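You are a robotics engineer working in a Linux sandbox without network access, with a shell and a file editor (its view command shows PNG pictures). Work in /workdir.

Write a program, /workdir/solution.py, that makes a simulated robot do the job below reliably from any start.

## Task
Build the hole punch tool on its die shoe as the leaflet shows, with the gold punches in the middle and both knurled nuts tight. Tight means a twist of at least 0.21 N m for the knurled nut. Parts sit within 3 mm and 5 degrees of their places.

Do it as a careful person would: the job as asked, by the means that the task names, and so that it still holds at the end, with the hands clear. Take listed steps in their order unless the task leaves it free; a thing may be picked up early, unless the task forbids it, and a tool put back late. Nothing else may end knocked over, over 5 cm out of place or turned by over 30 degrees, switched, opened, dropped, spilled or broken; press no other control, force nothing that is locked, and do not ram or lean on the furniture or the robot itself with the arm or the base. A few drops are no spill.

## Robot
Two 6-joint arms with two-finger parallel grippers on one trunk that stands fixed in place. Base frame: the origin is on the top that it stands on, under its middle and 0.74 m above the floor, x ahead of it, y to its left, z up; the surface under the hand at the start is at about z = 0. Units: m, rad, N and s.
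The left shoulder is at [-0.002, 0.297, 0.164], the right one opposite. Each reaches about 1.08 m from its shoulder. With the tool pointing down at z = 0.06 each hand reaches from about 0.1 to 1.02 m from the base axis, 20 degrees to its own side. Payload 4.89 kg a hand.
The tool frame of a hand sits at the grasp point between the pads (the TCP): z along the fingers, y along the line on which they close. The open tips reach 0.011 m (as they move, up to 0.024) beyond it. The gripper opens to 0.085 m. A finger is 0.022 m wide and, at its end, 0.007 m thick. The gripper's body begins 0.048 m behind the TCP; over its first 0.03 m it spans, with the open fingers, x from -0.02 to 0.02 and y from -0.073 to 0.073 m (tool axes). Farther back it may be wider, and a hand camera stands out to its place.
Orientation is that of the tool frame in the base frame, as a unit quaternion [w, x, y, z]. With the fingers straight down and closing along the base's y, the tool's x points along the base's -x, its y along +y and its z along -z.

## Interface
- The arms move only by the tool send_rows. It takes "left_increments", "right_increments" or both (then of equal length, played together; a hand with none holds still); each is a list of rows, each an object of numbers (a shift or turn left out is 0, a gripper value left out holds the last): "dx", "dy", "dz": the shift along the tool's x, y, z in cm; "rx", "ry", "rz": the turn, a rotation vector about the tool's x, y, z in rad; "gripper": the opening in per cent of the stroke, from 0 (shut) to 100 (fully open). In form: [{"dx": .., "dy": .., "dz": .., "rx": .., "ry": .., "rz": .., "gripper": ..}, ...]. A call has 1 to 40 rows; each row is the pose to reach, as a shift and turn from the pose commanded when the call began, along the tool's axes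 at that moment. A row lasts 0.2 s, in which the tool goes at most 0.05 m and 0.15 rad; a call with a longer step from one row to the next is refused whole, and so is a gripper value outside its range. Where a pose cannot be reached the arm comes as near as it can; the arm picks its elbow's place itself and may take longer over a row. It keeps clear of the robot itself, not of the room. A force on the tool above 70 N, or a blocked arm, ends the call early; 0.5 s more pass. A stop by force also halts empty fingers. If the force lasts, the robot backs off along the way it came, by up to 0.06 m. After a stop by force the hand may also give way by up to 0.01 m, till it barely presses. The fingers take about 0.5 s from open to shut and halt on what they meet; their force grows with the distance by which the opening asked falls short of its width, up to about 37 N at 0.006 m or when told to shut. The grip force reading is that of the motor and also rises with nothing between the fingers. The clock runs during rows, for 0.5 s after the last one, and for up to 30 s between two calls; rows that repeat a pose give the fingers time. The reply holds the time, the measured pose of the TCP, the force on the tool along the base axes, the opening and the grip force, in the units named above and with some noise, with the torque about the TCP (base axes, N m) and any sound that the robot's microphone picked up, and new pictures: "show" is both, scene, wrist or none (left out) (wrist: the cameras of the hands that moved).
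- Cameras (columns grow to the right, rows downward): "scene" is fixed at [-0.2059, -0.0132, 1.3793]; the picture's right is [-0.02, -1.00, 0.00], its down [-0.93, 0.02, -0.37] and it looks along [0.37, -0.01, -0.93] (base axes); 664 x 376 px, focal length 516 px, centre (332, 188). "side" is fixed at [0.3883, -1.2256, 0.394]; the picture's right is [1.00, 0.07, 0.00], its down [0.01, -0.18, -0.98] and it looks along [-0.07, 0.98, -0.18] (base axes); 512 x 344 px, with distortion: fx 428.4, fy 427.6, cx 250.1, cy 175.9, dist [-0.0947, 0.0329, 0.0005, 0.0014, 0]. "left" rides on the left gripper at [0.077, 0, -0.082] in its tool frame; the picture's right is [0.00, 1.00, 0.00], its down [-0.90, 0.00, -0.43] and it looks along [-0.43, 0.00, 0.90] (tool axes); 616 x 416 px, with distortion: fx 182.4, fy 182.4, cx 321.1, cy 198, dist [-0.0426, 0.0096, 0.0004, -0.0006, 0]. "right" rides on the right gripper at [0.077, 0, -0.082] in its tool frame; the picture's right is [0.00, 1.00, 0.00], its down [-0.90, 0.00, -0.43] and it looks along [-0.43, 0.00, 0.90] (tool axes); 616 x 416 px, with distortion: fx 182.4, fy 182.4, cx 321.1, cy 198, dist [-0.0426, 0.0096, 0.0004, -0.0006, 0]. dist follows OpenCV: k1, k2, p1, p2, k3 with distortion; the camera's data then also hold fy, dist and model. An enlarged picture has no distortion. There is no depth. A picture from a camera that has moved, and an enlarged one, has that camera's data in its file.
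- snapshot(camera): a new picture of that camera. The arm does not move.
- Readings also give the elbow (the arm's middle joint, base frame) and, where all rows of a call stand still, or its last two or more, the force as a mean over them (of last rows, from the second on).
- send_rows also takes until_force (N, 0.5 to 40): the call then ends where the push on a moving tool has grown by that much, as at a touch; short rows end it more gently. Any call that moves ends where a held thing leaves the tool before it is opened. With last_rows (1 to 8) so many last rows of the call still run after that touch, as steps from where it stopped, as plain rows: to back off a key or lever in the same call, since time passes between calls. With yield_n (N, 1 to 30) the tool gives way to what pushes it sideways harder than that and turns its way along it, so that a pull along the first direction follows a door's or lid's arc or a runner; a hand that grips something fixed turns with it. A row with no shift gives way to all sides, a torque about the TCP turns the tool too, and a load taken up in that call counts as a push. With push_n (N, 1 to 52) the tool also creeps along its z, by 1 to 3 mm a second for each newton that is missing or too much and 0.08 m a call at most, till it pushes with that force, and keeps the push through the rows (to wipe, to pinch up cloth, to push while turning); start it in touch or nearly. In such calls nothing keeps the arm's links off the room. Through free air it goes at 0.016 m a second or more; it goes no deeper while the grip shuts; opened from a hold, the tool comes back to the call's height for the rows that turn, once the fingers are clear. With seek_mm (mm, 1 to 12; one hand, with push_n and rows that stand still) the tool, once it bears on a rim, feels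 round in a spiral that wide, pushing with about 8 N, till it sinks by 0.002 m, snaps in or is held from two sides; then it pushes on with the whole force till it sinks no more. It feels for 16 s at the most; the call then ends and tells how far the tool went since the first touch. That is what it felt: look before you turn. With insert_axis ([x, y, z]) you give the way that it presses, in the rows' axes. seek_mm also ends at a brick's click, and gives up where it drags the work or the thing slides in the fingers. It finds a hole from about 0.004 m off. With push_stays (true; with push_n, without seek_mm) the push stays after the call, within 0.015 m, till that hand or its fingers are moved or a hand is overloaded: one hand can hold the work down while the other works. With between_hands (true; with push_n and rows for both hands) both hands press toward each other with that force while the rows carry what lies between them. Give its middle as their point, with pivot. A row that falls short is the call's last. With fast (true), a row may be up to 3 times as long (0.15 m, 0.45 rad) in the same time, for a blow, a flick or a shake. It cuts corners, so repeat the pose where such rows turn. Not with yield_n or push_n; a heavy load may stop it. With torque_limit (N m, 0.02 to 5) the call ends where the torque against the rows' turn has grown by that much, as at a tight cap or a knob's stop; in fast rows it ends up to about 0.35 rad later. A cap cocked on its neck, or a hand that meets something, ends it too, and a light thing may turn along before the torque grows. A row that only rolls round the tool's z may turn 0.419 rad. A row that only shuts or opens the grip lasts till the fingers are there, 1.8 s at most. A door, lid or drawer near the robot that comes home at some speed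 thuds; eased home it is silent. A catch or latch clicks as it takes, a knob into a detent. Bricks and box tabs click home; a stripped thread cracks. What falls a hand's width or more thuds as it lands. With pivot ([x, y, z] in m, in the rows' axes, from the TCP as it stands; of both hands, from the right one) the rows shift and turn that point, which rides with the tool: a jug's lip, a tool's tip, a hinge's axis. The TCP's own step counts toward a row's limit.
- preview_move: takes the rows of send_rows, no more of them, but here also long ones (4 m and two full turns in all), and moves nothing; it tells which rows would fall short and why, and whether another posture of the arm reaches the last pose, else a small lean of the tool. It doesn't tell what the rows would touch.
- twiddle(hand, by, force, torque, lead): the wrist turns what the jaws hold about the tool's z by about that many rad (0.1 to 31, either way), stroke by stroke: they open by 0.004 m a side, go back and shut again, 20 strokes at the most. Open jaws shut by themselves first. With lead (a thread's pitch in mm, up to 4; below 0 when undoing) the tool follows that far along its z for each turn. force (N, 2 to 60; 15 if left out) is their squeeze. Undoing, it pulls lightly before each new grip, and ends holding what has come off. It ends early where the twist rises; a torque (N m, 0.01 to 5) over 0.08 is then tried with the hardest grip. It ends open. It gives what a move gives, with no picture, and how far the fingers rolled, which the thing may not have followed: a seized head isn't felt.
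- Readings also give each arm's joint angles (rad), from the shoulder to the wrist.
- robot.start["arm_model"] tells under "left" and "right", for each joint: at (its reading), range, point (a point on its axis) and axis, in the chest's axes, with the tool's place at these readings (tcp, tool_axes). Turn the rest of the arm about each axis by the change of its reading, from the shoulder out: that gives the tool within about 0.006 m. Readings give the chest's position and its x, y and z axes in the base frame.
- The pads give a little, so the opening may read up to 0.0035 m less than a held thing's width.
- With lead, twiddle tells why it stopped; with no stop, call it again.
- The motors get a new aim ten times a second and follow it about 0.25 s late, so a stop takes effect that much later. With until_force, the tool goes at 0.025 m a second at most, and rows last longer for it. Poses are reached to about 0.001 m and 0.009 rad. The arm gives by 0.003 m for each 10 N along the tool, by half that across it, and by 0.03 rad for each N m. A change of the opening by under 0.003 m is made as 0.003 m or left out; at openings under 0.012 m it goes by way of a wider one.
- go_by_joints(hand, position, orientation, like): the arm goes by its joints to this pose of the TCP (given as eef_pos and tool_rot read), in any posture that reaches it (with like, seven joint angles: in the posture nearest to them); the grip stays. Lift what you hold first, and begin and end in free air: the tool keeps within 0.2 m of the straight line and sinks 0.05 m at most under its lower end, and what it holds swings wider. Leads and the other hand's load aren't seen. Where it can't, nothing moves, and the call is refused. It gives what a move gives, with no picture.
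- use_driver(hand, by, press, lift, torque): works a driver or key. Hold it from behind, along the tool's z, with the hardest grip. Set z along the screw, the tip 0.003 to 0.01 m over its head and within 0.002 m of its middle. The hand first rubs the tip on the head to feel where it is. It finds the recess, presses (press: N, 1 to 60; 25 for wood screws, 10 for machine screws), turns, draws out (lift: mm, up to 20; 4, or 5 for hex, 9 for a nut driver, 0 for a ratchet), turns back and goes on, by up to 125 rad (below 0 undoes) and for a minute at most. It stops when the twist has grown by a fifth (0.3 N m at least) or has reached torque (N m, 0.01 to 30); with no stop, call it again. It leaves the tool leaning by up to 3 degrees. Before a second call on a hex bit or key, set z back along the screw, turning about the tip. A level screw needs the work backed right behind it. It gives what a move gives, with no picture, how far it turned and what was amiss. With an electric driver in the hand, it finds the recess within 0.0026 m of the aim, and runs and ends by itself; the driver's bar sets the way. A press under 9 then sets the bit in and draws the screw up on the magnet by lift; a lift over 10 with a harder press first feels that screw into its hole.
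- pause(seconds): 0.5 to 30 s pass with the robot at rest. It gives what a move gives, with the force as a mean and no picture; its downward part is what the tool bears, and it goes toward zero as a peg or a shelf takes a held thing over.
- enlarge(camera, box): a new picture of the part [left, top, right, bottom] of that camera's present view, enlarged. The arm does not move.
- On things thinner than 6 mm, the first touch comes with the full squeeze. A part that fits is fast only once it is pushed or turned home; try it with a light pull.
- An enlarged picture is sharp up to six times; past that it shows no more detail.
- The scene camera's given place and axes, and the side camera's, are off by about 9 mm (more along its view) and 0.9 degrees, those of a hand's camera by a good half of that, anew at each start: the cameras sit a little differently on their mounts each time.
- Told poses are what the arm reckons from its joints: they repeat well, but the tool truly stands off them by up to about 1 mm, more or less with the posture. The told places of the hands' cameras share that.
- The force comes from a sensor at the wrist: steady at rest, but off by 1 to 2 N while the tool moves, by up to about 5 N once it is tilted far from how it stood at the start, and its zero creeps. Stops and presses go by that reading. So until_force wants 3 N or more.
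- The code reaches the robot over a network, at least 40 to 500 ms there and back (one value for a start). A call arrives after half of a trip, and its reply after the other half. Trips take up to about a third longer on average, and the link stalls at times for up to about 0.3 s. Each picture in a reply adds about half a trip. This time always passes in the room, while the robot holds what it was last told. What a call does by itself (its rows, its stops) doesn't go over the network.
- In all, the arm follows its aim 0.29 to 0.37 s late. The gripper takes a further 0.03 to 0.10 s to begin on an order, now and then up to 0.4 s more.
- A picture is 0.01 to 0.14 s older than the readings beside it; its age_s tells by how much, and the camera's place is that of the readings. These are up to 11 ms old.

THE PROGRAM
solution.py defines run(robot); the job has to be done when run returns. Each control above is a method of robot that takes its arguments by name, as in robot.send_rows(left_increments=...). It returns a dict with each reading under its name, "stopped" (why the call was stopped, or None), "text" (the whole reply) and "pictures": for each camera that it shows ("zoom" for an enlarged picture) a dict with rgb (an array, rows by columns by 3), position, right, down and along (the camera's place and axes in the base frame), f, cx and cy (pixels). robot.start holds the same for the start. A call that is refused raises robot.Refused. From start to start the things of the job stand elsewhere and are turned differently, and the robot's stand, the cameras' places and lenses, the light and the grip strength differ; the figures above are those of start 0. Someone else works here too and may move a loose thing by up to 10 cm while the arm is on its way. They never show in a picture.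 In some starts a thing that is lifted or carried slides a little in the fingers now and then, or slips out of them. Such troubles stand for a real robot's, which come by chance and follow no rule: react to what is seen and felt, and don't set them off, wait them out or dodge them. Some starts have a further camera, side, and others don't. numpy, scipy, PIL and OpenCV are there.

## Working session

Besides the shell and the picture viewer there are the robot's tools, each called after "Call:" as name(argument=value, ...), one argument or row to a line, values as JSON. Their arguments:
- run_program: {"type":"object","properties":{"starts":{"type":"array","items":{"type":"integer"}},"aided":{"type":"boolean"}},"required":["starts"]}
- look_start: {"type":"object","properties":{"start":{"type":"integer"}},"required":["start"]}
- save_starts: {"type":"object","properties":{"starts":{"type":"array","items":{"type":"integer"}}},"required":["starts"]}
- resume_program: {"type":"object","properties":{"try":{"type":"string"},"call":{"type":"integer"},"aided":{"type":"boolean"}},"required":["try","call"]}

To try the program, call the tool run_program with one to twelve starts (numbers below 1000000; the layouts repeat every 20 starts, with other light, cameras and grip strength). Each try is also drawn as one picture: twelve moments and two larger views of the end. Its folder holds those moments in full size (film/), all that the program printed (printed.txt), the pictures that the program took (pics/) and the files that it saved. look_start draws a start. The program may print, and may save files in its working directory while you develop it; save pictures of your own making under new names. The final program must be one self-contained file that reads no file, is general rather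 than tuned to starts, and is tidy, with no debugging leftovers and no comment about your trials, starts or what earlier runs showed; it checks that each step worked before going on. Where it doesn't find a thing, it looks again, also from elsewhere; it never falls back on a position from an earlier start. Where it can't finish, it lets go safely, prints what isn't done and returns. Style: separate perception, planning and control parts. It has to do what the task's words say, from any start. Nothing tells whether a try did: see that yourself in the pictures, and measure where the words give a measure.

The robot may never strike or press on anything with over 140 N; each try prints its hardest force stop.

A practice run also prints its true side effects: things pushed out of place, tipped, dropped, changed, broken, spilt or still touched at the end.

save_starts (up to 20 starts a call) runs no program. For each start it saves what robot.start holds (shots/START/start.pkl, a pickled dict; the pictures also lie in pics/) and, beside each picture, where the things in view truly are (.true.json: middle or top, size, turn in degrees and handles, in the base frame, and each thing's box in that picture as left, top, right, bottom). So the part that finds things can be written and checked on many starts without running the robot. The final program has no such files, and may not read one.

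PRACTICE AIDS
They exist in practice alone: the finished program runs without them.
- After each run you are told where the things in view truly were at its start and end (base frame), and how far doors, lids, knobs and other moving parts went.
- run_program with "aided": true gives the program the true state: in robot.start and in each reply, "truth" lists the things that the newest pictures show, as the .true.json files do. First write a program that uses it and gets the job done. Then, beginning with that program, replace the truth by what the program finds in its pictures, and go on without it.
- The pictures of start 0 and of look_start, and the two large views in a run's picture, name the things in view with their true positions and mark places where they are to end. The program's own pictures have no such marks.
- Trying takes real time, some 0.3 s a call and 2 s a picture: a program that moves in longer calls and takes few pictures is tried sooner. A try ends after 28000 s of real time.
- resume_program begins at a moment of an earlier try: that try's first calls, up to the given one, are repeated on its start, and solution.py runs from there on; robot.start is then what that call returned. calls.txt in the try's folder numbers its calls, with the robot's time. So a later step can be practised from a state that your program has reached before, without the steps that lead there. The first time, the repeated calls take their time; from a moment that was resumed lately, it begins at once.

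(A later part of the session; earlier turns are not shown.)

```bash
cd /workdir; cat src/b_perception.py
```

```text
# =============================================================================
# Perception
# =============================================================================

def ramp(value, zero, one):
    return np.clip((value - zero) / (one - zero), 0, 1)


def log_colour(rgb):
    """Per pixel the logarithms of red over green, blue over green and green."""
    red, green, blue = cv2.split(np.log(cv2.GaussianBlur(rgb, (0, 0), 1.0) + 4))
    return np.dstack([red - green, blue - green, green])


def table_colour(rgb):
    return np.median(log_colour(rgb.astype(np.float32)).reshape(-1, 3), axis=0)


def colour_share(tint, colour):
    """How well each pixel has the colour, from 0 to 1; tint is its log_colour less the table's."""
    red, blue, light = cv2.split(tint)
    if colour == "red":
        return ramp(red, 0.35, 0.60)
    if colour == "gold":
        return ramp(blue, -0.35, -0.60)
    if colour == "blue":
        return ramp(blue, 0.42, 0.55) * ramp(red, -0.15, -0.25)
    if colour == "green":
        return ramp(red, -0.18, -0.28) * ramp(red + blue, -0.03, -0.13)
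    if colour == "wood":
        return ramp(red - blue, 0.10, 0.20)
    grey = ramp(blue - red, 0.12, 0.24) * ramp(blue - red, 0.70, 0.55) * ramp(red + blue, -0.10, -0.02)
    zero, one = {"silver": (-0.05, 0.15), "dark": (0.30, 0.10), "black": (-0.10, -0.35)}[colour]
    return grey * ramp(light, zero, one)


def sample(image, pixels):
    pixels = pixels.astype(np.float32)
    return cv2.remap(image, pixels[..., 0], pixels[..., 1], cv2.INTER_LINEAR, borderMode=cv2.BORDER_REPLICATE)


def paint(image, pixels, value):
    """Fills the convex hull of the pixels."""
    hull = cv2.convexHull(np.round(np.clip(pixels, -4000, 4000) * 4).astype(np.int32))
    cv2.fillConvexPoly(image, hull, value, shift=2)


class View:
    """An undistorted picture from a hand camera, with the pose of the hand."""

    def __init__(self, picture, tool, opening, mount, table):
        self.rgb = picture["rgb"].astype(np.float32)
        self.focal, self.centre = picture["f"], np.array([picture["cx"], picture["cy"]])
        self.tool, self.camera = tool, tool @ mount
        self.eye = self.camera[:3, 3]
        self.tint = (log_colour(self.rgb) - table).astype(np.float32)
        self.smooth = cv2.GaussianBlur(self.rgb, (0, 0), 0.8)
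        self.shares = {}
        self.clear = np.zeros(self.rgb.shape[:2], np.float32)
        self.clear[3:-3, 3:-3] = 1
        for finger in finger_boxes(opening):
            self.hide(finger.at(tool).corners(0.0012))

    def share(self, colour):
        if colour not in self.shares:
            self.shares[colour] = colour_share(self.tint, colour).astype(np.float32)
        return self.shares[colour]

    def pixels(self, seen):
        """Pixels of points given in the camera's frame."""
        return seen[..., :2] / np.maximum(seen[..., 2:], 0.01) * self.focal + self.centre

    def project(self, points):
        return self.pixels(apply(inv(self.camera), points))

    def on_plane(self, pixels, z):
        pixels = np.atleast_2d(pixels)
        rays = np.c_[(pixels - self.centre) / self.focal, np.ones(len(pixels))] @ self.camera[:3, :3].T
        return self.eye + rays * (z - self.eye[2]) / np.minimum(rays[:, 2:], -0.05)

    def hide(self, points):
        paint(self.clear, self.project(points), 0)

    def shows(self, points, boxes):
        """Which points are in the picture and not behind one of the boxes."""
        shown = sample(self.clear, self.project(points)[:, None])[:, 0] > 0.99
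        if boxes:
            into, half = inv([box.pose for box in boxes]), np.array([box.half for box in boxes])[:, None] - 0.0007
            eye = (into[:, :3, :3] @ self.eye + into[:, :3, 3])[:, None]
            rays = (points - self.eye) @ into[:, :3, :3].swapaxes(1, 2) + 1e-12
            low, high = (-half - eye) / rays, (half - eye) / rays
            enters, leaves = np.minimum(low, high).max(axis=2), np.maximum(low, high).min(axis=2)
            shown &= ~np.any(np.maximum(enters, 0) < np.minimum(leaves, 1), axis=0)
        return shown


def trace(view, seen_from, loop, spacing=5.0):
    """Points along a closed line of a part, evenly spread in the picture, with their outward normals there."""
    loop = np.vstack([loop, loop[:1]])
    seen = apply(seen_from, loop)
    pixels = view.pixels(seen)
    steps = np.diff(pixels, axis=0)
    lengths = norm(steps, axis=1) + 1e-9
    ends = np.r_[0, np.cumsum(lengths)]
    count = int(np.clip(ends[-1] / spacing, 24, 200))
    along = (np.arange(count) + 0.5) * ends[-1] / count
    piece = np.searchsorted(ends, along) - 1
    part = (along - ends[piece]) / lengths[piece]
    points = loop[piece] + part[:, None] * (loop[piece + 1] - loop[piece])
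    winding = np.sign(np.sum(pixels[:-1, 0] * steps[:, 1] - pixels[:-1, 1] * steps[:, 0]))
    return points, steps[piece, ::-1] * [winding, -winding] / lengths[piece, None]


def coloured_pieces(kind, pose):
    """The convex pieces of a part that show its colour in this pose."""
    if kind.shiny and abs(pose[2, 2]) > 0.8:
        return (kind.top if pose[2, 2] > 0 else kind.bottom)[:1]
    return kind.solids


def model_edges(view, kind, seen_from, fine):
    """Points and normals of the outline of a part's colour or, if fine, of all its edges that face the camera."""
    pieces = kind.solids if fine else coloured_pieces(kind, view.camera @ seen_from)
    outlines = [view.pixels(apply(seen_from, piece)).astype(np.float32) for piece in pieces]
    hulls = [cv2.convexHull(outline, returnPoints=False).ravel() for outline in outlines]
    edges = []
    for index, (piece, hull) in enumerate(zip(pieces, hulls)):
        points, normals = trace(view, seen_from, piece[hull])
        pixels = view.pixels(apply(seen_from, points))
        free = np.ones(len(points), bool)
        for other in set(range(len(hulls))) - {index}:
            shape = outlines[other][hulls[other]]
            free &= [cv2.pointPolygonTest(shape, tuple(map(float, p)), True) < -2 for p in pixels]
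        edges.append((points[free], normals[free]))
    above = inv(seen_from)[2, 3] - kind.height / 2
    if fine and abs(above) > kind.height / 2 + 0.02:
        edges += [trace(view, seen_from, loop) for loop in (kind.top if above > 0 else kind.bottom)]
    return np.vstack([e[0] for e in edges]), np.vstack([e[1] for e in edges])


def find_edges(view, image, pixels, normals, reach, signed):
    """For each pixel the way along its normal to the best edge nearby, and the step in the image there."""
    offsets = np.arange(-np.ceil(2 * reach) - 2, np.ceil(2 * reach) + 2.1, 0.5)
    line = pixels[:, None] + offsets[None, :, None] * normals[:, None]
    across = normals[:, None, ::-1] * [1, -1]
    profile = sum(sample(image, line + k * across) for k in (-1, 0, 1)) / 3
    step = profile[:, :-4] - profile[:, 4:]
    step = np.maximum(step, 0) if signed else norm(step, axis=2)
    step = step * (sample(view.clear, line)[:, 2:-2] > 0.99)
    before, here, after = step[:, :-2], step[:, 1:-1], step[:, 2:]
    offsets = offsets[3:-3]
    merit = np.sqrt(here) * (here >= before) * (here > after) * np.exp(-0.5 * (offsets / reach) ** 2)
    rows, best = np.arange(len(pixels)), merit.argmax(axis=1)
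    a, b, c = before[rows, best], here[rows, best], after[rows, best]
    fine = 0.25 * (a - c) / np.minimum(a - 2 * b + c, -1e-6)
    return offsets[best] + np.clip(fine, -0.5, 0.5), b * (merit[rows, best] > 0)


@dataclass
class Edges:
    """Points of a part, and where a picture has them along their normals."""
    view: View
    points: np.ndarray
    normals: np.ndarray
    found: np.ndarray
    strength: np.ndarray
    blur: float
    slack: float

    @classmethod
    def search(cls, view, kind, seen_from, reach, fine, usable):
        points, normals = model_edges(view, kind, seen_from, fine)
        keep = usable(view, points, view.camera @ seen_from)
        if keep.sum() < 8:
            return None
        points, normals, seen = points[keep], normals[keep], apply(seen_from, points[keep])
        pixels, scale = view.pixels(seen), view.focal / np.median(seen[:, 2])
        image, faint = (view.smooth, 7.0) if fine else (view.share(kind.colour), 0.08)
        way, step = find_edges(view, image, pixels, normals, np.clip(reach * scale, 1, 100), not fine)
        return cls(view, points, normals, pixels + way[:, None] * normals, ramp(step, faint, 3 * faint),
                   max(0.4 * reach * scale, 0.6), max(0.0005 * scale, 1.0))

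    def misses(self, seen_from):
        return np.sum((self.view.pixels(apply(seen_from, self.points)) - self.found) * self.normals, axis=1)


def match(views, kind, seen_from, spread, stages, usable):
    """Fits parameters so that the part's edges fall on those in the pictures.

    seen_from(parameters) gives the part's pose in each camera, and spread how far each parameter may be
    from zero.  A stage is (reach, fine): coarse ones follow the outline of the part's colour, fine ones all
    edges.  usable(view, points, pose) tells which points count.  Returns the parameters and the share of
    those points that the pictures bear out.
    """
    spread = np.array(spread, float)
    values, free = np.zeros(len(spread)), np.flatnonzero(spread)
    prior, nudges = spread[free] ** -2.0, 1e-5 * np.eye(len(spread))[free]
    edges = []

    def misses(trial):
        return np.concatenate([e.misses(pose) / e.blur for e, pose in zip(edges, seen_from(trial)) if e])

    for reach, fine in stages:
        edges = [Edges.search(view, kind, pose, reach, fine, usable) for view, pose in zip(views, seen_from(values))]
        if not any(edges):
            return values, 0.0
        strength = np.concatenate([e.strength for e in edges if e])
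        for _ in range(4):
            miss = misses(values)
            slopes = np.stack([(misses(values + nudge) - miss) / 1e-5 for nudge in nudges], axis=1)
            weighted = slopes.T * (0.1 * strength / (1 + miss ** 2))
            values[free] -= np.linalg.solve(weighted @ slopes + np.diag(prior), weighted @ miss + prior * values[free])
    return values, np.mean(np.concatenate([(abs(e.misses(pose)) < e.slack) & (e.strength > 0)
                                           for e, pose in zip(edges, seen_from(values)) if e]))


COARSE = [(0.006, False), (0.004, False), (0.002, False)]
FINE = [(0.0015, True), (0.0008, True), (0.0005, True), (0.0005, True)]


def colour_inside(views, kind, pose, boxes):
    """How well the pictures have the part's colour just inside its outline, as far as boxes don't hide it."""
    shares = []
    for view in views:
        points, normals = model_edges(view, kind, inv(view.camera) @ pose, False)
        points = apply(pose, points)
        inside = view.project(points) - normals * 0.002 * view.focal / norm(pose[:3, 3] - view.eye)
        shares += list(sample(view.share(kind.colour), inside[:, None])[view.shows(points, boxes), 0])
    return np.sum(shares) / max(len(shares), 12)


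def refit(views, thing, spread, boxes=(), axes=None, stages=COARSE[1:] + FINE):
    """The thing with its pose refined by a shift and a turn about its middle; boxes may hide some of it.

    spread limits the three shifts and the three turns, along the base's axes or those of the pose axes.
    """
    about = frame(thing.middle, (0, 0, 0) if axes is None else turn_of(axes))
    rest, cameras = inv(about) @ thing.pose, [inv(view.camera) @ about for view in views]

    def seen_from(v):
        moved = frame(v[:3], v[3:]) @ rest
        return [camera @ moved for camera in cameras]

    v, support = match(views, thing.kind, seen_from, spread, stages,
                       lambda view, points, pose: view.shows(apply(pose, points), boxes))
    pose = about @ frame(v[:3], v[3:]) @ rest
    return Thing(thing.kind, pose, support * np.sqrt(colour_inside(views, thing.kind, pose, boxes)))


def refit_flat(view, thing, boxes, stages=COARSE[1:] + FINE):
    """Refines a thing's place on whatever it rests on."""
    spins = not thing.kind.round or np.sin(thing.tilt) > 0.1
    return refit([view], thing, [0.01, 0.01, 0, 0, 0, 0.1 * spins], boxes, stages=stages)


def patches(view, colour, footprint, z, centre, radius, count):
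    """The best places on the plane at z where the colour fills a footprint and not its surroundings.

    footprint is a length and a width, or a diameter.  Returns pairs of position and yaw.
    """
    cell = 0.002 if footprint[0] > 0.04 else 0.001
    span = int((footprint[0] * 0.6 + 0.008) / cell)
    steps = np.arange(-span - int(radius / cell), span + int(radius / cell) + 1) * cell
    x, y = np.meshgrid(centre[0] + steps, centre[1] + steps)
    pixels = view.project(np.dstack([x, y, np.full(x.shape, z)]))
    clear = sample(view.clear, pixels)
    share = sample(view.share(colour), pixels) * clear
    u, v = np.meshgrid(*[np.arange(-span, span + 1) * cell] * 2)
    best, best_yaw = np.zeros(x.shape, np.float32), np.zeros(x.shape)
    for yaw in np.radians(np.arange(-180, 0, 6)) if len(footprint) == 2 else [0.0]:
        if len(footprint) == 2:
            outside = np.maximum(abs(u * np.cos(yaw) + v * np.sin(yaw)) - footprint[0] / 2,
                                 abs(v * np.cos(yaw) - u * np.sin(yaw)) - footprint[1] / 2)
        else:
            outside = np.hypot(u, v) - footprint[0] / 2
        body, ring = (np.float32(m / m.sum()) for m in (outside < 0, (outside > 0.002) & (outside < 0.008)))
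        score = cv2.filter2D(share, -1, body - ring, borderType=cv2.BORDER_CONSTANT)
        best_yaw[score > best] = yaw
        best = np.maximum(best, score)
    best[np.hypot(x - centre[0], y - centre[1]) > radius] = 0
    found = []
    while len(found) < count and best.max() > 0.2:
        at = np.unravel_index(best.argmax(), best.shape)
        found.append(((x[at], y[at]), best_yaw[at]))
        best[np.hypot(x - x[at], y - y[at]) < 0.8 * footprint[-1]] = 0
    return found


def find_standing(view, kind, floor, centre, radius, boxes=()):
    """Things of a kind that stand upright with their foot at the height floor, the best first."""
    footprint = kind.size[:1] if kind.round else kind.size[:2]
    z = floor + (kind.boxes[0].pose[2, 3] if kind.round and not kind.shiny else kind.height)
    things = []
    for position, yaw in patches(view, kind.colour, footprint, z, centre, radius, 4 if kind.round else 2):
        thing = refit_flat(view, Thing(kind, frame([*position, floor], UP * yaw)), boxes, COARSE[kind.round:] + FINE)
        if all(norm(thing.middle - other.middle) > 0.008 for other in things):
            things.append(thing)
    return sorted(things, key=lambda thing: -thing.quality)


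@dataclass
class Blob:
    """A patch of one colour in a picture, and the direction in which its middle is seen."""
    view: View
    mask: np.ndarray
    ray: np.ndarray

    def at_height(self, z):
        return self.view.eye + self.ray * (z - self.view.eye[2]) / self.ray[2]


def find_blobs(view, kind, known):
    """Patches that have a part's colour and about its size, the likeliest first.

    known lists the colour and the box of all that is known to be there; it explains the patches it makes.
    """
    free = np.ones(view.clear.shape, np.float32)
    for colour, box in sorted(known, key=lambda entry: entry[1].corners()[:, 2].max()):
        if colour == kind.colour or {colour, kind.colour} == {"dark", "black"}:
            paint(free, view.project(box.corners(0.0015)), 0)
        elif box.pose[2, 2] > 0.99:
            paint(free, view.project(box.corners()[1::2]), 1)
    mask = np.uint8(view.share(kind.colour) * view.clear * free > 0.35)
    scale = view.focal / view.eye[2]
    for operation, size in ((cv2.MORPH_OPEN, 0.002), (cv2.MORPH_CLOSE, 0.003 if kind.round else 0.02)):
        width = int(size * scale) | 1
        mask = cv2.morphologyEx(mask, operation, cv2.getStructuringElement(cv2.MORPH_ELLIPSE, (width, width)))
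    blobs = []
    for shape in cv2.findContours(mask, cv2.RETR_EXTERNAL, cv2.CHAIN_APPROX_NONE)[0]:
        ground = view.on_plane(shape[:, 0].astype(float), 0.01)
        size = cv2.contourArea(ground[:, :2].astype(np.float32)) / (kind.size[1] * max(kind.size))
        if 0.08 < size < 4 and np.all((WORK_AREA[0] < ground[:, :2]) & (ground[:, :2] < WORK_AREA[1])):
            filled = cv2.drawContours(np.zeros_like(mask), [shape], 0, 1, cv2.FILLED)
            middle = view.on_plane(np.argwhere(filled).mean(axis=0)[::-1], 0.0)[0]
            blobs.append((abs(np.log(size / 0.8)), Blob(view, filled, unit(middle - view.eye))))
    return [blob for _, blob in sorted(blobs, key=lambda entry: entry[0])]


def triangulate(blobs):
    """The point nearest to the blobs' rays, and by how much it misses them."""
    across = np.array([np.eye(3) - np.outer(blob.ray, blob.ray) for blob in blobs])
    eyes = np.array([blob.view.eye for blob in blobs])
    point = np.linalg.lstsq(across.sum(axis=0), np.einsum("nij,nj->i", across, eyes), rcond=None)[0]
    return point, norm(np.einsum("nij,nj->ni", across, point - eyes), axis=1).max()


def same_blobs(sighted, views, kind, known):
    """The blobs in the views that agree best with one sighted before, and with each other."""
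    def disagreement(blobs):
        point, miss = triangulate([sighted, *blobs])
        return miss + max(0, abs(point[2] - 0.055) - 0.06) - 0.012 * len(blobs)

    choices = itertools.product(*[find_blobs(view, kind, known)[:4] + [None] for view in views])
    groups = [group for group in ([blob for blob in choice if blob] for choice in choices) if len(group) > 1]
    return min(groups, key=disagreement, default=[])


def attitudes(kind):
    """Turns that cover all the ways in which a part may lie."""
    tilts = np.radians(np.arange(0, 91 if kind.reversible else 181, 30))
    spins = np.radians([0] if kind.round else [0, 45, 90, 135])
    for tilt in tilts:
        level = np.sin(tilt) < 0.1
        yaws = [0] if level and kind.round else np.radians(np.arange(0, 360, 15 if kind.round else 10))
        for yaw, spin in itertools.product(yaws, spins[:1] if level else spins):
            yield Rotation.from_euler("ZYZ", [yaw, tilt, spin]).as_rotvec()


def overlap(blobs, kind, pose):
    """How well the part's colour in this pose covers the blobs and no more."""
    shares = []
    for blob in blobs:
        theirs = blob.mask[::3, ::3]
        ours = np.zeros(theirs.shape, np.uint8)
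        for piece in coloured_pieces(kind, pose):
            paint(ours, blob.view.project(apply(pose, piece)) / 3, 1)
        shares.append(np.count_nonzero(ours & theirs) / max(np.count_nonzero(ours | theirs), 1))
    return np.mean(shares)


def height_above(thing, boxes):
    """How far a thing is above the table and the level boxes under it; below zero if it would be sunk in."""
    points = thing.points
    floor = np.zeros(len(points))
    for box in boxes:
        top = box.corners()[:, 2].max()
        if box.pose[2, 2] > 0.99 and top < thing.middle[2]:
            over = np.all(abs(apply(inv(box.pose), points)[:, :2]) < box.half[:2] - 0.0015, axis=1)
            floor[over] = np.maximum(floor[over], top)
    return np.min(points[:, 2] - floor)


def settled(thing, boxes):
    """The thing with the small errors of tilt and height taken out that its resting on a level face rules out."""
    pose = thing.pose
    if thing.kind.reversible and pose[2, 2] < 0:
        pose = thing.kind.turned_over(pose)
    level = turn_between(pose[:3, 2], UP * np.sign(pose[2, 2]))
    if norm(level) < (0.09 if thing.kind.round else 0.025):
        pose = turned_about(pose, thing.middle, level)
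    height = height_above(Thing(thing.kind, pose), boxes)
    return Thing(thing.kind, raised(pose, -height if abs(height) < 0.003 else 0), thing.quality)


def solve_pose(blobs, views, kind, boxes):
    """The part that makes these blobs, however it lies."""
    point = triangulate(blobs)[0]
    guesses = []
    for turn in attitudes(kind):
        pose = frame(turn=turn)
        pieces = coloured_pieces(kind, pose)
        middle = np.average([(p.min(axis=0) + p.max(axis=0)) / 2 for p in pieces], axis=0,
                            weights=[np.prod(np.sort(np.ptp(p, axis=0))[1:]) for p in pieces])
        pose = shifted(pose, point - apply(pose, middle))
        guesses.append(Thing(kind, pose, overlap(blobs, kind, pose)))
    guesses.sort(key=lambda guess: -guess.quality)
    resting = [guess for tilt, count in ((0, 1), (np.pi / 2, 6), (np.pi, 1))
               for guess in [guess for guess in guesses if abs(guess.tilt - tilt) < 0.1][:count]]
    things = [refit(views, guess, [0.01] * 3 + [0.3, 0.3, 0.3], boxes, stages=COARSE + FINE[:1] + FINE)
              for guess in dict.fromkeys(guesses[:10] + resting)]
    for thing in things:
        shown = np.mean([view.shows(apply(thing.pose, kind.solids[0]), boxes) for view in views])
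        thing.quality *= ramp(height_above(thing, boxes), -0.008, -0.0015) * ramp(shown, 0.2, 0.45)
    return settled(max(things, key=lambda thing: thing.quality * overlap(blobs, kind, thing.pose) ** 0.5), boxes)


def find_leaflet(view):
    """The box of the leaflet, which stands at the far edge of the picture, or None."""
    rows, columns = np.indices(view.clear.shape)
    ground = view.on_plane(np.c_[columns.ravel(), rows.ravel()], 0.0).reshape(*rows.shape, 3)
    paper = (view.share("silver") > 0.5) & (abs(ground[..., 1]) < 0.52) & (view.clear > 0)
    paper = cv2.morphologyEx(paper.astype(np.uint8), cv2.MORPH_CLOSE, np.ones((3, 3)))
    shapes = cv2.findContours(paper, cv2.RETR_EXTERNAL, cv2.CHAIN_APPROX_SIMPLE)[0]
    hulls = [cv2.convexHull(shape)[:, 0] for shape in shapes]
    hulls = [hull for hull in hulls if len(hull) > 2 and hull[:, 1].max() > rows.max() - 6]
    if not hulls:
        return None
    hull = cv2.approxPolyDP(max(hulls, key=cv2.contourArea), 2, True)[:, 0]
    corners = view.on_plane(hull.astype(float), 0.0)
    sides = [(a, b) for a, b in zip(corners, np.roll(corners, -1, axis=0)) if b[1] - a[1] > 1.3 * abs(b[0] - a[0])]
    return leaflet_box(max(sides, key=lambda side: side[1][1] - side[0][1])) if sides else None


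def shoe_top_edges(view, points, pose):
    """Leaves out the foot, which lies in shadow, and the lugs."""
    return (points[:, 2] > 0.018) & (abs(points[:, 1]) > 0.017) & view.shows(apply(pose, points), ())


def calibrate(views, mount, shoe, mount_known=False):
    """Finds how the camera sits on the hand, and the shoe, from pictures of the shoe's top edges."""
    def poses(v):
        return mount @ frame(v[3:6], v[6:]), shoe @ frame([*v[:2], 0], UP * v[2])

    def seen_from(v):
        camera, body = poses(v)
        return [inv(view.tool @ camera) @ body for view in views]

    if mount_known:
        spread, stages = [0.002, 0.002, 0.01] + [0] * 6, COARSE[2:] + FINE
    else:
        spread, stages = [0.02, 0.02, 0.1] + [0.01] * 3 + [0.02] * 3, [(0.008, False)] + COARSE + FINE
    values, support = match(views, SHOE, seen_from, spread, stages, shoe_top_edges)
    return *poses(values), support
```

```bash
cd /workdir; cat src/c_planning.py
```

```text
# =============================================================================
# Planning
# =============================================================================

LEANS = (0.0, 0.2, -0.2, 0.35, -0.35, 0.5, -0.5, 0.65, -0.65, 0.8, -0.8, 0.95)
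MOST_TILT = 1.0
WRIST_ROOM = 0.275
HOVER = 0.06
CARRY_Z = 0.16


def gap(ours, theirs):
    """A lower bound of the distance between two sets of boxes; below zero where they overlap."""
    if not ours or not theirs:
        return np.inf
    a, b = np.array([box.pose for box in ours])[:, None], np.array([box.pose for box in theirs])[None]
    half_a, half_b = np.array([box.half for box in ours])[:, None], np.array([box.half for box in theirs])[None]
    a, b = np.broadcast_arrays(a, b)
    axes_a, axes_b = a[..., :3, :3].swapaxes(2, 3), b[..., :3, :3].swapaxes(2, 3)
    crossed = np.cross(axes_a[:, :, :, None], axes_b[:, :, None]).reshape(*a.shape[:2], 9, 3)
    axes = np.concatenate([axes_a, axes_b, crossed], axis=2)
    apart = (abs(axes @ (b - a)[..., :3, 3:]) - abs(axes @ a[..., :3, :3]) @ half_a[..., None]
             - abs(axes @ b[..., :3, :3]) @ half_b[..., None])[..., 0]
    lengths = norm(axes, axis=3)
    return np.where(lengths > 1e-3, apart / np.maximum(lengths, 1e-3), -np.inf).max(axis=2).min()


def swept(boxes, poses):
    return [box.at(pose) for pose in poses for box in boxes]


def between(start, goal, step, turn):
    """Tool poses from just after start to goal; the yaw never passes the far side, where the wrist's stop is."""
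    angles = tool_angles(start)
    way, swing = goal[:3, 3] - start[:3, 3], tool_angles(goal) - angles
    count = int(max(1, np.ceil(norm(way) / step), np.ceil(norm(swing) / turn)))
    return [tool_pose(start[:3, 3] + way * k / count, *(angles + swing * k / count)) for k in range(1, count + 1)]


def at_height(pose, z):
    return raised(pose, z - pose[2, 3])


def through(start, waypoints, step, turn):
    poses = [start]
    for waypoint in waypoints:
        poses += between(poses[-1], waypoint, step, turn)
    return poses[1:]


@dataclass(eq=False)
class Seat:
    """A place on the shoe: the height of the part's foot there, and the height at which it first meets its guide."""
    label: str
    kind: Kind
    x: float
    z: float
    entry: float

    def thing(self, shoe):
        return Thing(self.kind, shoe @ frame((self.x, 0, self.z)))

    def holds(self, thing, shoe):
        """Whether the thing is on this seat; a nut also counts while it is only on its stud."""
        offset = inv(self.thing(shoe).pose) @ thing.pose
        highest = self.entry - self.z + 0.002 if self.kind is NUT else 0.0025
        return (thing.kind is self.kind and norm(offset[:2, 3]) < 0.0028 and -0.004 < offset[2, 3] < highest
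                and thing.tilt < 0.05 and (self.kind.round or abs(np.sin(yaw_of(offset))) < 0.04))


def assembly_order():
    def pair(kind, x, z, entry):
        return [Seat(f"{side} {kind.name}", kind, way * x, z, entry) for side, way in (("right", 1), ("left", -1))]

    return [Seat(DIE.name, DIE, 0, 0.020, DOWEL_TOP), *pair(SPRING, POST_X, 0.020, STUD_TOP),
            Seat(GUIDE.name, GUIDE, 0, 0.050, STUD_TOP), *pair(GOLD_PUNCH, GOLD_X, 0.036, 0.062),
            *pair(BLACK_PUNCH, BLACK_X, 0.036, 0.062), Seat(HEAD.name, HEAD, 0, POST_TOP, STUD_TOP),
            *pair(NUT, POST_X, 0.086, STUD_TOP)]


@dataclass
class Grasp:
    """The tool's pose on a part, the part's pose in the tool's frame, and the finger openings on and round it."""
    kind: Kind
    tool: np.ndarray
    held: np.ndarray
    width: float
    opening: float

    @property
    def tilt(self):
        """How far the tool leans when the part is upright."""
        return angle_between(self.held[:3, 2], -UP)

    def tool_for(self, place):
        return place @ inv(self.held)

    def turned_to(self, place, yaw, step=1e-9):
        """The place, turned about the vertical by whole steps, so that the tool's yaw is nearest to this one."""
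        spin = step * np.round((yaw - tool_angles(self.tool_for(place))[0]) / step)
        return turned_about(place, Thing(self.kind, place).middle, UP * spin)


@dataclass
class Move:
    """A part's way from a grasp to a place, which is on a seat or else on the table."""
    grasp: Grasp
    place: np.ndarray
    seat: Seat = None


def pinches(thing):
    """The ways to close the fingers on a part: the point between them, their direction and the width there."""
    kind, (along, across, axis) = thing.kind, thing.pose[:3, :3].T
    upright = thing.tilt < 0.1
    middle = apply(thing.pose, UP * (kind.grip_z + kind.height) / 2 if upright else kind.boxes[0].pose[:3, 3])
    if kind.round:
        level = unit(np.cross(UP, axis)) if np.sin(thing.tilt) > 0.05 else unit(np.cross(axis, [1.0, 0, 0]))
        ways = [(middle, apply(frame(turn=axis * spin), level), kind.size[1]) for spin in np.arange(12) * np.pi / 12]
        ways.append((thing.middle, axis, kind.height))
    else:
        ways = [(middle + along * aside * kind.size[0], across, kind.size[1]) for aside in (0, 0.15, -0.15)]
    return [(point, sign * way, width) for point, way, width in ways for sign in (1, -1) if abs(way[2]) < 0.6]


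def grasp_pose(point, way, width, lean, depth):
    """The tool with its fingers closing along way, and the lowest corner of their tips at a depth under the point."""
    down = unit(way[2] * way - UP)
    pose = frame(point)
    pose[:3, :3] = np.c_[np.cross(way, down), way, down]
    aside = 0.008 * np.clip(lean / 0.8, -1, 1)
    bite = (depth - (0.011 - abs(aside)) * abs(np.sin(lean))) / np.cos(lean)
    return pose @ frame(turn=(0, lean, 0)) @ frame((aside, 0, bite - tip_reach(width)))


def first(items, count):
    return itertools.islice(items, count)


class Planner:
    """Plans for one arm among obstacles.

    reaches(poses) tells whether the arm can come down to these poses in turn; failed lists the tool's poses
    in grasps that came to nothing.
    """

    def __init__(self, base, obstacles, reaches, failed=()):
        self.base, self.obstacles, self.reaches, self.failed = base, obstacles + ROOM, reaches, failed
        self.side = np.sign(base[1])
        self.yaws = -self.side * np.radians([90, 45, 135, 0, -45, -90])
        self.spots = {}

    def strain(self, tool):
        """How awkward a pose is for the arm; 10 or more if it is out of its range."""
        yaw, lean, roll = tool_angles(tool)
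        cramped = max(0, WRIST_ROOM - norm(apply(tool, (0, 0, -0.25))[:2] - self.base[:2]))
        beyond = not -1.9 < -self.side * yaw < 2.7
        return 4 * abs(lean) + 8 * abs(roll) + 0.2 * abs(yaw + self.side * np.pi / 2) + 100 * cramped + 10 * beyond

    def clear(self, body, tool, margin):
        """Whether the body, which rides with the tool, and the arm keep clear on the way down to a pose."""
        poses = [raised(tool, height) for height in (0, HOVER / 3, HOVER, max(0, CARRY_Z - tool[2, 3]))]
        return (self.strain(tool) < 10 and gap(swept(body, poses[:3]), self.obstacles) > margin
                and gap(arm_boxes(self.base, poses[0]) + arm_boxes(self.base, poses[3]), self.obstacles) > 0)

    def way(self, start, goal, body):
        """Waypoints that go straight up or down, across at a height that is clear, and up or down to the goal."""
        low, high = sorted((start[2, 3], goal[2, 3]))
        best, best_room = None, -np.inf
        for z in sorted(np.arange(high, low - 0.005, -0.01).tolist() + np.arange(high + 0.01, 0.35, 0.01).tolist(),
                        key=lambda z: abs(z - high)):
            way = [at_height(start, z), at_height(goal, z), goal]
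            links = [box for pose in through(start, way, 0.03, 0.2) for box in arm_boxes(self.base, pose)]
            room = min(gap(swept(body, way[:1] + between(way[0], way[1], 0.02, 0.15)), self.obstacles) - 0.011,
                       gap(links, self.obstacles))
            if room > 0:
                return way
            if room > best_room + 0.002:
                best, best_room = way, room
        return best

    def grasps(self, thing, tilt=0.0, within=np.pi):
        """The grasps that are clear and in reach, the best first, of those whose tilt is near enough to this one."""
        kind, options = thing.kind, []
        floor = thing.points[:, 2].min() + (kind.grip_z if thing.tilt < 0.1 else 0.002)
        for key, ((point, way, width), lean) in enumerate(itertools.product(pinches(thing), LEANS)):
            deepest = min(point[2] - floor, 0.009 if kind.round or abs(thing.pose[2, 2]) < 0.6 else 0.005)
            for shallow in (0, 0.003):
                tool = grasp_pose(point, way, width, lean, deepest - shallow)
                held = inv(tool) @ thing.pose
                held = kind.turned_over(held) if kind.reversible and held[2, 2] > 0 else held
                if abs(angle_between(held[:3, 2], -UP) - tilt) < within:
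                    cost = self.strain(tool) + 600 * shallow + (0 if kind.round else 40 * norm(point - thing.middle))
                    cost += 2 * sum(abs(tool - other).max() < 0.3 and norm(tool[:3, 3] - other[:3, 3]) < 0.012
                                    for other in self.failed)
                    options += [(cost + tight, key, Grasp(kind, tool, held, width, min(width + spare, STROKE)))
                                for spare, tight in ((0.024, 0), (0.012, 0.3), (0.006, 1.4))]
        taken = set()
        for _, key, grasp in sorted(options, key=lambda option: option[0]):
            body = gripper_boxes(grasp.opening) + finger_boxes(grasp.width)
            if key not in taken and self.clear(body, grasp.tool, 0.0012):
                taken.add(key)
                if self.reaches([grasp.tool]):
                    yield grasp

    def releases(self, grasp, places):
        """Those of the places at which the fingers have room to let go."""
        body = gripper_boxes(grasp.width + 0.004) + finger_boxes(grasp.width)
        return (place for place in places if self.clear(body, grasp.tool_for(place), -0.0005))

    def seat_places(self, grasp, seat, shoe):
        """Places on the seat; a round part that a leaning tool can't bring quite home falls the rest of the way."""
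        kind, home = grasp.kind, seat.thing(shoe).pose
        shorts = (0, 0.006, 0.012) if kind.round and grasp.tilt > 0.4 else (0,)
        yaws, step = (self.yaws, 1e-9) if kind.round else (self.yaws[::5], np.pi)
        return self.releases(grasp, (grasp.turned_to(raised(home, short), yaw, step)
                                     for short in shorts for yaw in yaws))

    def free_spots(self, kind):
        """A few places on the table with room round them, those that suit the arm first."""
        if kind not in self.spots:
            reach, found = 0.03 + max(kind.size) / 2, []
            room = Box.between((-reach, -reach, 0.002), (reach, reach, 0.15))
            spots = [np.array([x, y, 0]) for x in np.arange(0.16, 0.5, 0.02) for y in np.arange(-0.44, 0.45, 0.02)]
            for spot in sorted(spots, key=lambda spot: norm(spot - [0.33, self.side * 0.15, 0])):
                if (len(found) < 6 and all(norm(spot - other) > 0.07 for other in found)
                        and gap([room.at(frame(spot))], self.obstacles) > 0):
                    found.append(spot)
            self.spots[kind] = found
        return self.spots[kind]

    def table_places(self, grasp, tilt):
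        """Places where the part rests on the table at this tilt, or just above them where the fingers are in the way."""
        kind, to_wrist = grasp.kind, -grasp.held[2, :3]
        up = np.cos(tilt) * UP + np.sin(tilt) * unit(to_wrist * ([1, 1, 0] if kind.round else [1, 0, 0]))
        if norm(up) < 0.9 or angle_between(up, to_wrist) > MOST_TILT:
            return iter(())
        pose = tool_pose((0, 0, 0)) @ grasp.held
        thing = Thing(kind, frame(turn=turn_between(pose[:3, :3] @ up, UP)) @ pose).on_table
        tips = np.vstack([box.at(grasp.tool_for(thing.pose)).corners() for box in finger_boxes(grasp.width)])
        foot = np.r_[thing.middle[:2], max(-0.010, min(0, tips[:, 2].min() - 0.0005))]
        return self.releases(grasp, (grasp.turned_to(shifted(thing.pose, spot - foot), yaw)
                                     for spot in self.free_spots(kind) for yaw in self.yaws))

    def table_moves(self, thing, tilt):
        for grasp in first(self.grasps(thing, tilt, MOST_TILT), 12):
            for place in first(self.table_places(grasp, tilt), 12):
                if self.reaches([grasp.tool, grasp.tool_for(place)]):
                    yield Move(grasp, place)

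    def progress(self, thing, seat, shoe):
        """A move onto the seat or, failing that, one that leaves the part more nearly upright on the table."""
        for grasp in first(self.grasps(thing, 0, 0.02 if thing.kind is NUT else MOST_TILT), 24):
            for place in first(self.seat_places(grasp, seat, shoe), 3):
                if self.reaches([grasp.tool, grasp.tool_for(place)]):
                    return Move(grasp, place, seat)
        better = [tilt for tilt in thing.kind.rests if tilt < thing.tilt - 0.15]
        return next((move for tilt in better for move in self.table_moves(thing, tilt)), None)

    def move(self, thing, seat, shoe):
        """The next move with a part: one that makes progress, or else one to a place from which it can."""
        tilts = sorted(thing.kind.rests, key=lambda tilt: abs(tilt - thing.tilt))[:2]
        detours = (move for tilt in tilts for move in first(self.table_moves(thing, tilt), 24)
                   if self.progress(Thing(thing.kind, move.place).on_table, seat, shoe))
        return self.progress(thing, seat, shoe) or next(detours, None)

    def pusher(self, thing, heading, length):
        """The tool's poses before and after its shut fingers have pushed a part this far, or None."""
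        way = apply(frame(turn=UP * heading), (1, 0, 0))
        tips = thing.middle - way * (np.max((thing.middle - thing.points) @ way) + 0.016)
        tips[2] = thing.points[:, 2].min() + 0.003
        yaws = (heading + np.arange(4) * np.pi / 2 + np.pi) % (2 * np.pi) - np.pi
        for aside in (0, 0.006, -0.006, 0.011, -0.011):
            tools = [tool_pose(tips + aside * np.cross(UP, way) + UP * 0.011 * abs(np.sin(lean)), yaw, lean)
                     @ frame(-UP * tip_reach(0)) for yaw, lean in itertools.product(yaws, (0, 0.35, -0.35))]
            for tool in sorted(tools, key=self.strain):
                path = [shifted(tool, way * step) for step in np.linspace(0, length + 0.005, 7)]
                if all(self.clear(gripper_boxes(0), pose, 0.001) for pose in path) and self.reaches(path[::6]):
                    return path[::6]
        return None

    def shove(self, thing, seat, shoe):
        """The start and the end of a push that takes a part out of a tight spot, or None."""
        lengthwise = thing.pose[:3, 2 if thing.kind.round else 0]
        beside = [box for box in self.obstacles if box.corners()[:, 2].max() > thing.points[:, 2].min() + 0.003]
        nearest = min(beside, key=lambda box: gap(thing.boxes, [box]))
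        headings = np.r_[np.arctan2(lengthwise[1], lengthwise[0]) + np.radians([0, 180, 90, 270, 45, 135, 225, 315]),
                         yaw_of(nearest.pose) + np.radians([0, 180, 90, 270])]
        tight = min(0, gap(thing.boxes, [nearest])) - 0.002
        for length, heading in itertools.product((0.03, 0.06, 0.09, 0.12), headings):
            shifts = np.linspace(0, length, 13)[:, None] * [np.cos(heading), np.sin(heading), 0]
            if gap(swept(thing.boxes, [frame(shift) for shift in shifts]), beside) > tight:
                push = self.pusher(thing, heading, length)
                if push and self.move(Thing(thing.kind, shifted(thing.pose, shifts[-1])), seat, shoe):
                    return push
        return None

    def put_aside(self, grasp):
        """A place on the table for a part that is in the hand."""
        places = (place for tilt in grasp.kind.rests for place in self.table_places(grasp, tilt))
        return next((place for place in places if self.reaches([grasp.tool_for(place)])), None)

    def can_look_from(self, tool):
        return self.strain(tool) < 2 and self.clear(gripper_boxes(STROKE), tool, 0.015) and self.reaches([tool])

    def viewpoints(self, point, mount):
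        """Up to three tool poses from which the camera sees the point from different sides."""
        found = []
        for bearing in np.radians([0, 120, 240, 60, 180, 300]):
            eye = np.array([point[0] + 0.10 * np.cos(bearing), point[1] + 0.10 * np.sin(bearing), 0.25])
            for yaw in self.yaws:
                tool = tool_pose((0, 0, 0), yaw)
                tool = shifted(tool, eye - (tool @ mount)[:3, 3])
                x, y, z = apply(inv(tool @ mount), [*point[:2], 0.02])
                if len(found) < 3 and -0.65 < y / z < 0.1 and abs(x / z) < 0.8 and self.can_look_from(tool):
                    found.append(tool)
                    break
        return found
```

```bash
cd /workdir; sed -n 1,300p src/d_control.py
```

```text
# =============================================================================
# Control
# =============================================================================

GOOD_FIT = 0.5
STEPS_PER_SEAT = 12

# The torque asked in each round of twisting; a weak grip slips on the nut before it reaches the higher ones.
NUT_TORQUES = (0.30, 0.30, 0.30, 0.28, 0.26, 0.26, 0.25, 0.24, 0.235, 0.235)


class Setback(Exception):
    """A step did not work this time."""


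class DeadEnd(Exception):
    """The job can't be finished."""


def told_pose(reading, hand):
    w, x, y, z = reading[hand + "_tool_rot"]
    return frame(reading[hand + "_eef_pos"], Rotation.from_quat([x, y, z, w]).as_rotvec())


def told_camera(picture):
    axes = np.c_[picture["right"], picture["down"], picture["along"]]
    return frame(picture["position"], Rotation.from_matrix(axes).as_rotvec())


class Arm:
    """One arm with its gripper and camera.  Each arm measures the shoe itself, as its readings are a little off."""

    def __init__(self, robot, hand):
        self.robot, self.hand, self.reading = robot, hand, robot.start
        self.base = np.add(robot.start["chest position"], robot.start["arm_model"][hand]["point"][0])
        self.side = np.sign(self.base[1])
        self.home = tool_pose((0.33, self.side * 0.26, 0.34))
        self.lens = robot.start["pictures"][hand]
        self.aim = self.pose
        self.told_mount = self.mount = inv(self.pose) @ told_camera(self.lens)
        self.table = self.shoe = self.grasp = None

    @property
    def pose(self):
        return told_pose(self.reading, self.hand)

    @property
    def width(self):
        return self.reading[self.hand + "_width"]

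    @property
    def force(self):
        return np.array(self.reading[self.hand + "_contact_force"])

    @property
    def body(self):
        """The boxes of the gripper and of what it holds, in the tool's frame."""
        return gripper_boxes(self.width) + (Thing(self.grasp.kind, self.grasp.held).boxes if self.grasp else [])

    @property
    def room(self):
        """The boxes that the other arm has to keep out of."""
        boxes = swept(self.body, [self.aim]) + arm_boxes(self.base, self.aim)
        return [Box(box.pose, box.half + 0.02) for box in boxes]

    def rows(self, poses, opening=None):
        rows = []
        for pose in poses:
            step = inv(self.aim) @ pose
            row = dict(zip(("dx", "dy", "dz", "rx", "ry", "rz"), np.r_[step[:3, 3] * 100, turn_of(step)].tolist()))
            if opening is not None:
                row["gripper"] = float(np.clip(100 * opening / STROKE, 0, 100))
            rows.append(row)
        return {self.hand + "_increments": rows}

    def take(self, reading, aim=None):
        """Keeps a reply and the commanded pose, which is never far from that of a free arm; returns the stop."""
        self.reading = reading
        self.aim = pose = self.pose
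        if aim is not None and not reading["stopped"]:
            self.aim = frame(turn=np.clip(turn_of(aim @ inv(pose)), -0.007, 0.007)) @ pose
            self.aim[:3, 3] = pose[:3, 3] + np.clip(aim[:3, 3] - pose[:3, 3], -0.0006, 0.0006)
        if self.grasp and self.width < self.grasp.width - 0.007:
            self.grasp = None
            raise Setback("it slipped out of the fingers")
        return reading["stopped"]

    def send(self, poses, opening=None, **options):
        """Moves through the poses; returns why it was stopped, or None."""
        for index in range(0, len(poses), 40):
            batch = poses[index:index + 40]
            stopped = self.take(self.robot.send_rows(**self.rows(batch, opening), **options), batch[-1])
            if stopped:
                return stopped
        return None

    def move(self, *waypoints, opening=None, step=0.035):
        poses = through(self.aim, waypoints, step, 0.13)
        if self.send(poses + poses[-1:], opening) or norm(self.pose[:3, 3] - poses[-1][:3, 3]) > 0.004:
            raise Setback(f"the {self.hand} arm did not get to where it was sent")

    def rise(self, height, step=0.02):
        self.move(raised(self.aim, height), step=step)

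    def unwind(self):
        """Goes home by the joints, for when the robot's own body bars the straight way."""
        x, y, z, w = Rotation.from_matrix(self.home[:3, :3]).as_quat().tolist()
        with suppress(self.robot.Refused):
            self.take(self.robot.go_by_joints(hand=self.hand, position=self.home[:3, 3].tolist(),
                                              orientation=[w, x, y, z], like=self.robot.start[self.hand + "_joint angles"]))

    def settle(self, goal):
        """Moves to the goal as closely as the arm can; a long move alone ends a little off."""
        for _ in range(4):
            if abs(self.pose - goal)[:3, 3].max() < 0.0006 and abs(turn_of(self.pose @ inv(goal))).max() < 0.006:
                return
            self.move(goal, step=0.01)

    def feel(self, goal, force, step=0.002):
        """Moves slowly till the push has grown by force; returns whether it touched."""
        return bool(self.send(between(self.aim, goal, step, 0.03), until_force=force))

    def seek(self):
        """Feels round for the hole under the held part and lets the part sink in."""
        down = self.aim[:3, :3].T @ -UP
        self.take(self.robot.send_rows(**self.rows([self.aim] * 3), push_n=8, seek_mm=4, insert_axis=down.tolist()))

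    def twist(self, depth, torque):
        """Screws the nut between the fingers down by about this depth; returns whether the torque was reached."""
        self.grasp = None
        angle = float(np.clip(2 * np.pi * depth / THREAD_PITCH, 4, 31))
        stopped = self.take(self.robot.twiddle(hand=self.hand, by=angle, torque=torque, lead=THREAD_PITCH * 1000))
        return "torque asked" in (stopped or "")

    def grip(self, opening):
        self.grasp = None
        self.send([self.aim] * 3, opening)

    def reaches(self, goals):
        """Whether the arm can come down to each of these poses in turn."""
        poses = [self.aim]
        for goal in goals:
            high = max(poses[-1][2, 3], goal[2, 3] + HOVER)
            poses += between(at_height(poses[-1], high), at_height(goal, high), 0.3, 0.8) + [goal]
        try:
            return "fall short" not in self.robot.preview_move(**self.rows(poses[1:]))["text"]
        except self.robot.Refused:
            return False

    def look(self, points=None):
        """A picture of the points, as large as it can be, or else of all that lies before the fingers."""
        lens = self.lens
        size = np.array(lens["rgb"].shape[1::-1], float)
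        if points is None:
            low, high = size * [0.22, 0], size * [0.82, 0.6]
        else:
            seen = apply(inv(self.pose @ self.mount), points)
            pixels = seen[:, :2] / np.maximum(seen[:, 2:], 0.02) * lens["f"] + [lens["cx"], lens["cy"]]
            span = size * np.clip(np.max((np.ptp(pixels, axis=0) + 16) / size), 1 / 5, 1)
            low = np.clip((pixels.min(0) + pixels.max(0) - span) / 2, 0, size - span)
            high = low + span
        picture = self.robot.enlarge(camera=self.hand, box=[int(v) for v in (*low, *high)])["pictures"]["zoom"]
        tool = told_camera(picture) @ inv(self.told_mount)
        tool[:3, 3] = self.pose[:3, 3]
        if self.table is None:
            self.table = table_colour(picture["rgb"])
        return View(picture, tool, self.width, self.mount, self.table)


class Bench:
    """What is known of the table: the loose things, the seats that are filled, and the leaflet."""

    def __init__(self):
        self.open, self.filled, self.loose = assembly_order(), [], []
        self.leaflet = {}

    def fill(self, seat):
        self.open.remove(seat)
        self.filled.append(seat)

    def missing(self, kind):
        """How many things of this kind have yet to be found."""
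        needed = 1 if kind in CONTENTS else sum(seat.kind is kind for seat in self.open)
        return needed - sum(thing.kind is kind for thing in self.loose)

    def known(self, arm, but=None):
        """The colour and the box of each piece on the table."""
        paper = [("silver", box) for box in self.leaflet.values() if box]
        if arm.shoe is None:
            return paper
        things = [Thing(SHOE, arm.shoe)] + [seat.thing(arm.shoe) for seat in self.filled] + self.loose
        return ([(thing.kind.colour, box) for thing in things if thing is not but for box in thing.boxes]
                + [("silver", box) for box in shoe_fittings(arm.shoe)] + paper)

    def boxes(self, arm, but=None):
        return [box for _, box in self.known(arm, but)]


class Job:
    """Takes the parts to their seats in order, and looks for them again after any setback."""

    def __init__(self, robot):
        self.arms = [Arm(robot, "left"), Arm(robot, "right")]
        self.bench = Bench()
        self.failed = []
        self.begun = False

    # ---- getting about

    def planner(self, arm, but=None):
        other = next(other for other in self.arms if other is not arm)
        return Planner(arm.base, self.bench.boxes(arm, but) + other.room, arm.reaches, self.failed)

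    def travel(self, goal, opening=None):
        arm = self.arm
        body = arm.body + ([] if opening is None else gripper_boxes(opening))
        arm.move(*self.planner(arm).way(arm.aim, goal, body), opening=opening)

    def park(self):
        if norm(self.arm.pose - self.arm.home) > 0.03:
            self.travel(self.arm.home)

    def use(self, arm):
        """Makes this the working arm; the other one waits out of the way."""
        if arm is not self.arm:
            self.park()
            self.arm = arm
        return arm

    def arms_for(self, point):
        return sorted(self.arms, key=lambda arm: -arm.side * point[1])

    # ---- finding things

    def overlook(self, tool):
        """A wide picture of the table, without the leaflet and the robot."""
        self.travel(tool, STROKE)
        view = self.arm.look()
        if tool is self.arm.home and not self.begun:
            self.bench.leaflet[self.arm] = find_leaflet(view)
        for box in filter(None, [TRUNK, *self.bench.leaflet.values()]):
            view.hide(box.corners(0.002))
        for arm in self.arms:
            view.hide(np.vstack([circle(0.085, z, *arm.base[:2]) for z in (0, 0.12)]))
        return view

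    def lookouts(self, arm):
        """Tool poses from which the arm's camera overlooks the table, its own side first."""
        yield arm.home
        for x, y, z, yaw in ((0.33, 0.12, 0.32, 90), (0.46, 0.34, 0.36, 0), (0.24, 0.10, 0.34, -70), (0.44, 0.36, 0.36, 110)):
            tool = tool_pose((x, arm.side * y, z), -arm.side * np.radians(yaw))
            if self.planner(arm).can_look_from(tool):
                yield tool

    def measure_shoe(self, arm):
        """Finds the shoe and, from pictures of it, how the camera sits on the hand."""
        for lookout in self.lookouts(arm):
            for shoe in find_standing(self.overlook(lookout), SHOE, 0, WORK_AREA.mean(axis=0), 0.36)[:1]:
                views = []
                for yaw, aside, height in ((0, 0, 0.30), (1, 0.06, 0.32), (1, 0.06, 0.225), (0, 0, 0.225), (-1, -0.06, 0.225)):
                    tool = tool_pose((0, 0, 0), -arm.side * yaw * np.pi / 2)
                    eye = shoe.pose[:3, 3] + [0, arm.side * aside, height]
                    self.travel(shifted(tool, eye - (tool @ arm.mount)[:3, 3]))
                    views.append(arm.look(shoe.surroundings(0.012)))
                mount, pose, support = calibrate(views, arm.told_mount, shoe.pose)
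                if support > 0.7:
                    arm.mount, arm.shoe = mount, pose
                    self.travel(tool_pose(pose[:3, 3] + UP * 0.13, -arm.side * np.pi / 2))
                    arm.shoe = calibrate([arm.look(shoe.surroundings(0.005))], mount, pose, mount_known=True)[1]
                    return
        raise DeadEnd("the die shoe was not found")

    def take_stock(self, doubtful=None):
        """Finds what stands on the working arm's side as it was laid out.

        A part of the doubtful kind may have fallen, so it counts only where it was seen before.
        """
        arm, bench = self.arm, self.bench
        view = self.overlook(arm.home)
        before, bench.loose = bench.loose, [thing for thing in bench.loose if arm.side * thing.middle[1] < 0]

        def adopt(things):
            for thing in things:
                seen = [old for old in before if old.kind is thing.kind and norm(old.middle - thing.middle) < 0.004]
                if (thing.quality > GOOD_FIT and bench.missing(thing.kind) > 0 and arm.side * thing.middle[1] > -0.03
                        and not set(seen) & set(bench.loose) and (seen or thing.kind is not doubtful)):
                    bench.loose.append(thing)

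        for kind in (*CONTENTS, DIE, GUIDE, HEAD):
            if bench.missing(kind) > 0:
                adopt(find_standing(view, kind, 0, (0.33, arm.side * 0.22), 0.34, bench.boxes(arm)))
        for holder in [thing for thing in bench.loose if thing.kind in CONTENTS and thing not in before]:
            close = arm.look(holder.surroundings(0.02))
            for kind, floor in CONTENTS[holder.kind].items():
                adopt(find_standing(close, kind, floor, holder.middle, 0.07, bench.boxes(arm)))

    def examine(self, blob, kind):
        """Looks at a blob from several sides; returns the part that it is, if it is one, in a list."""
        arm = self.use(self.arms_for(blob.at_height(0.02))[0])
```

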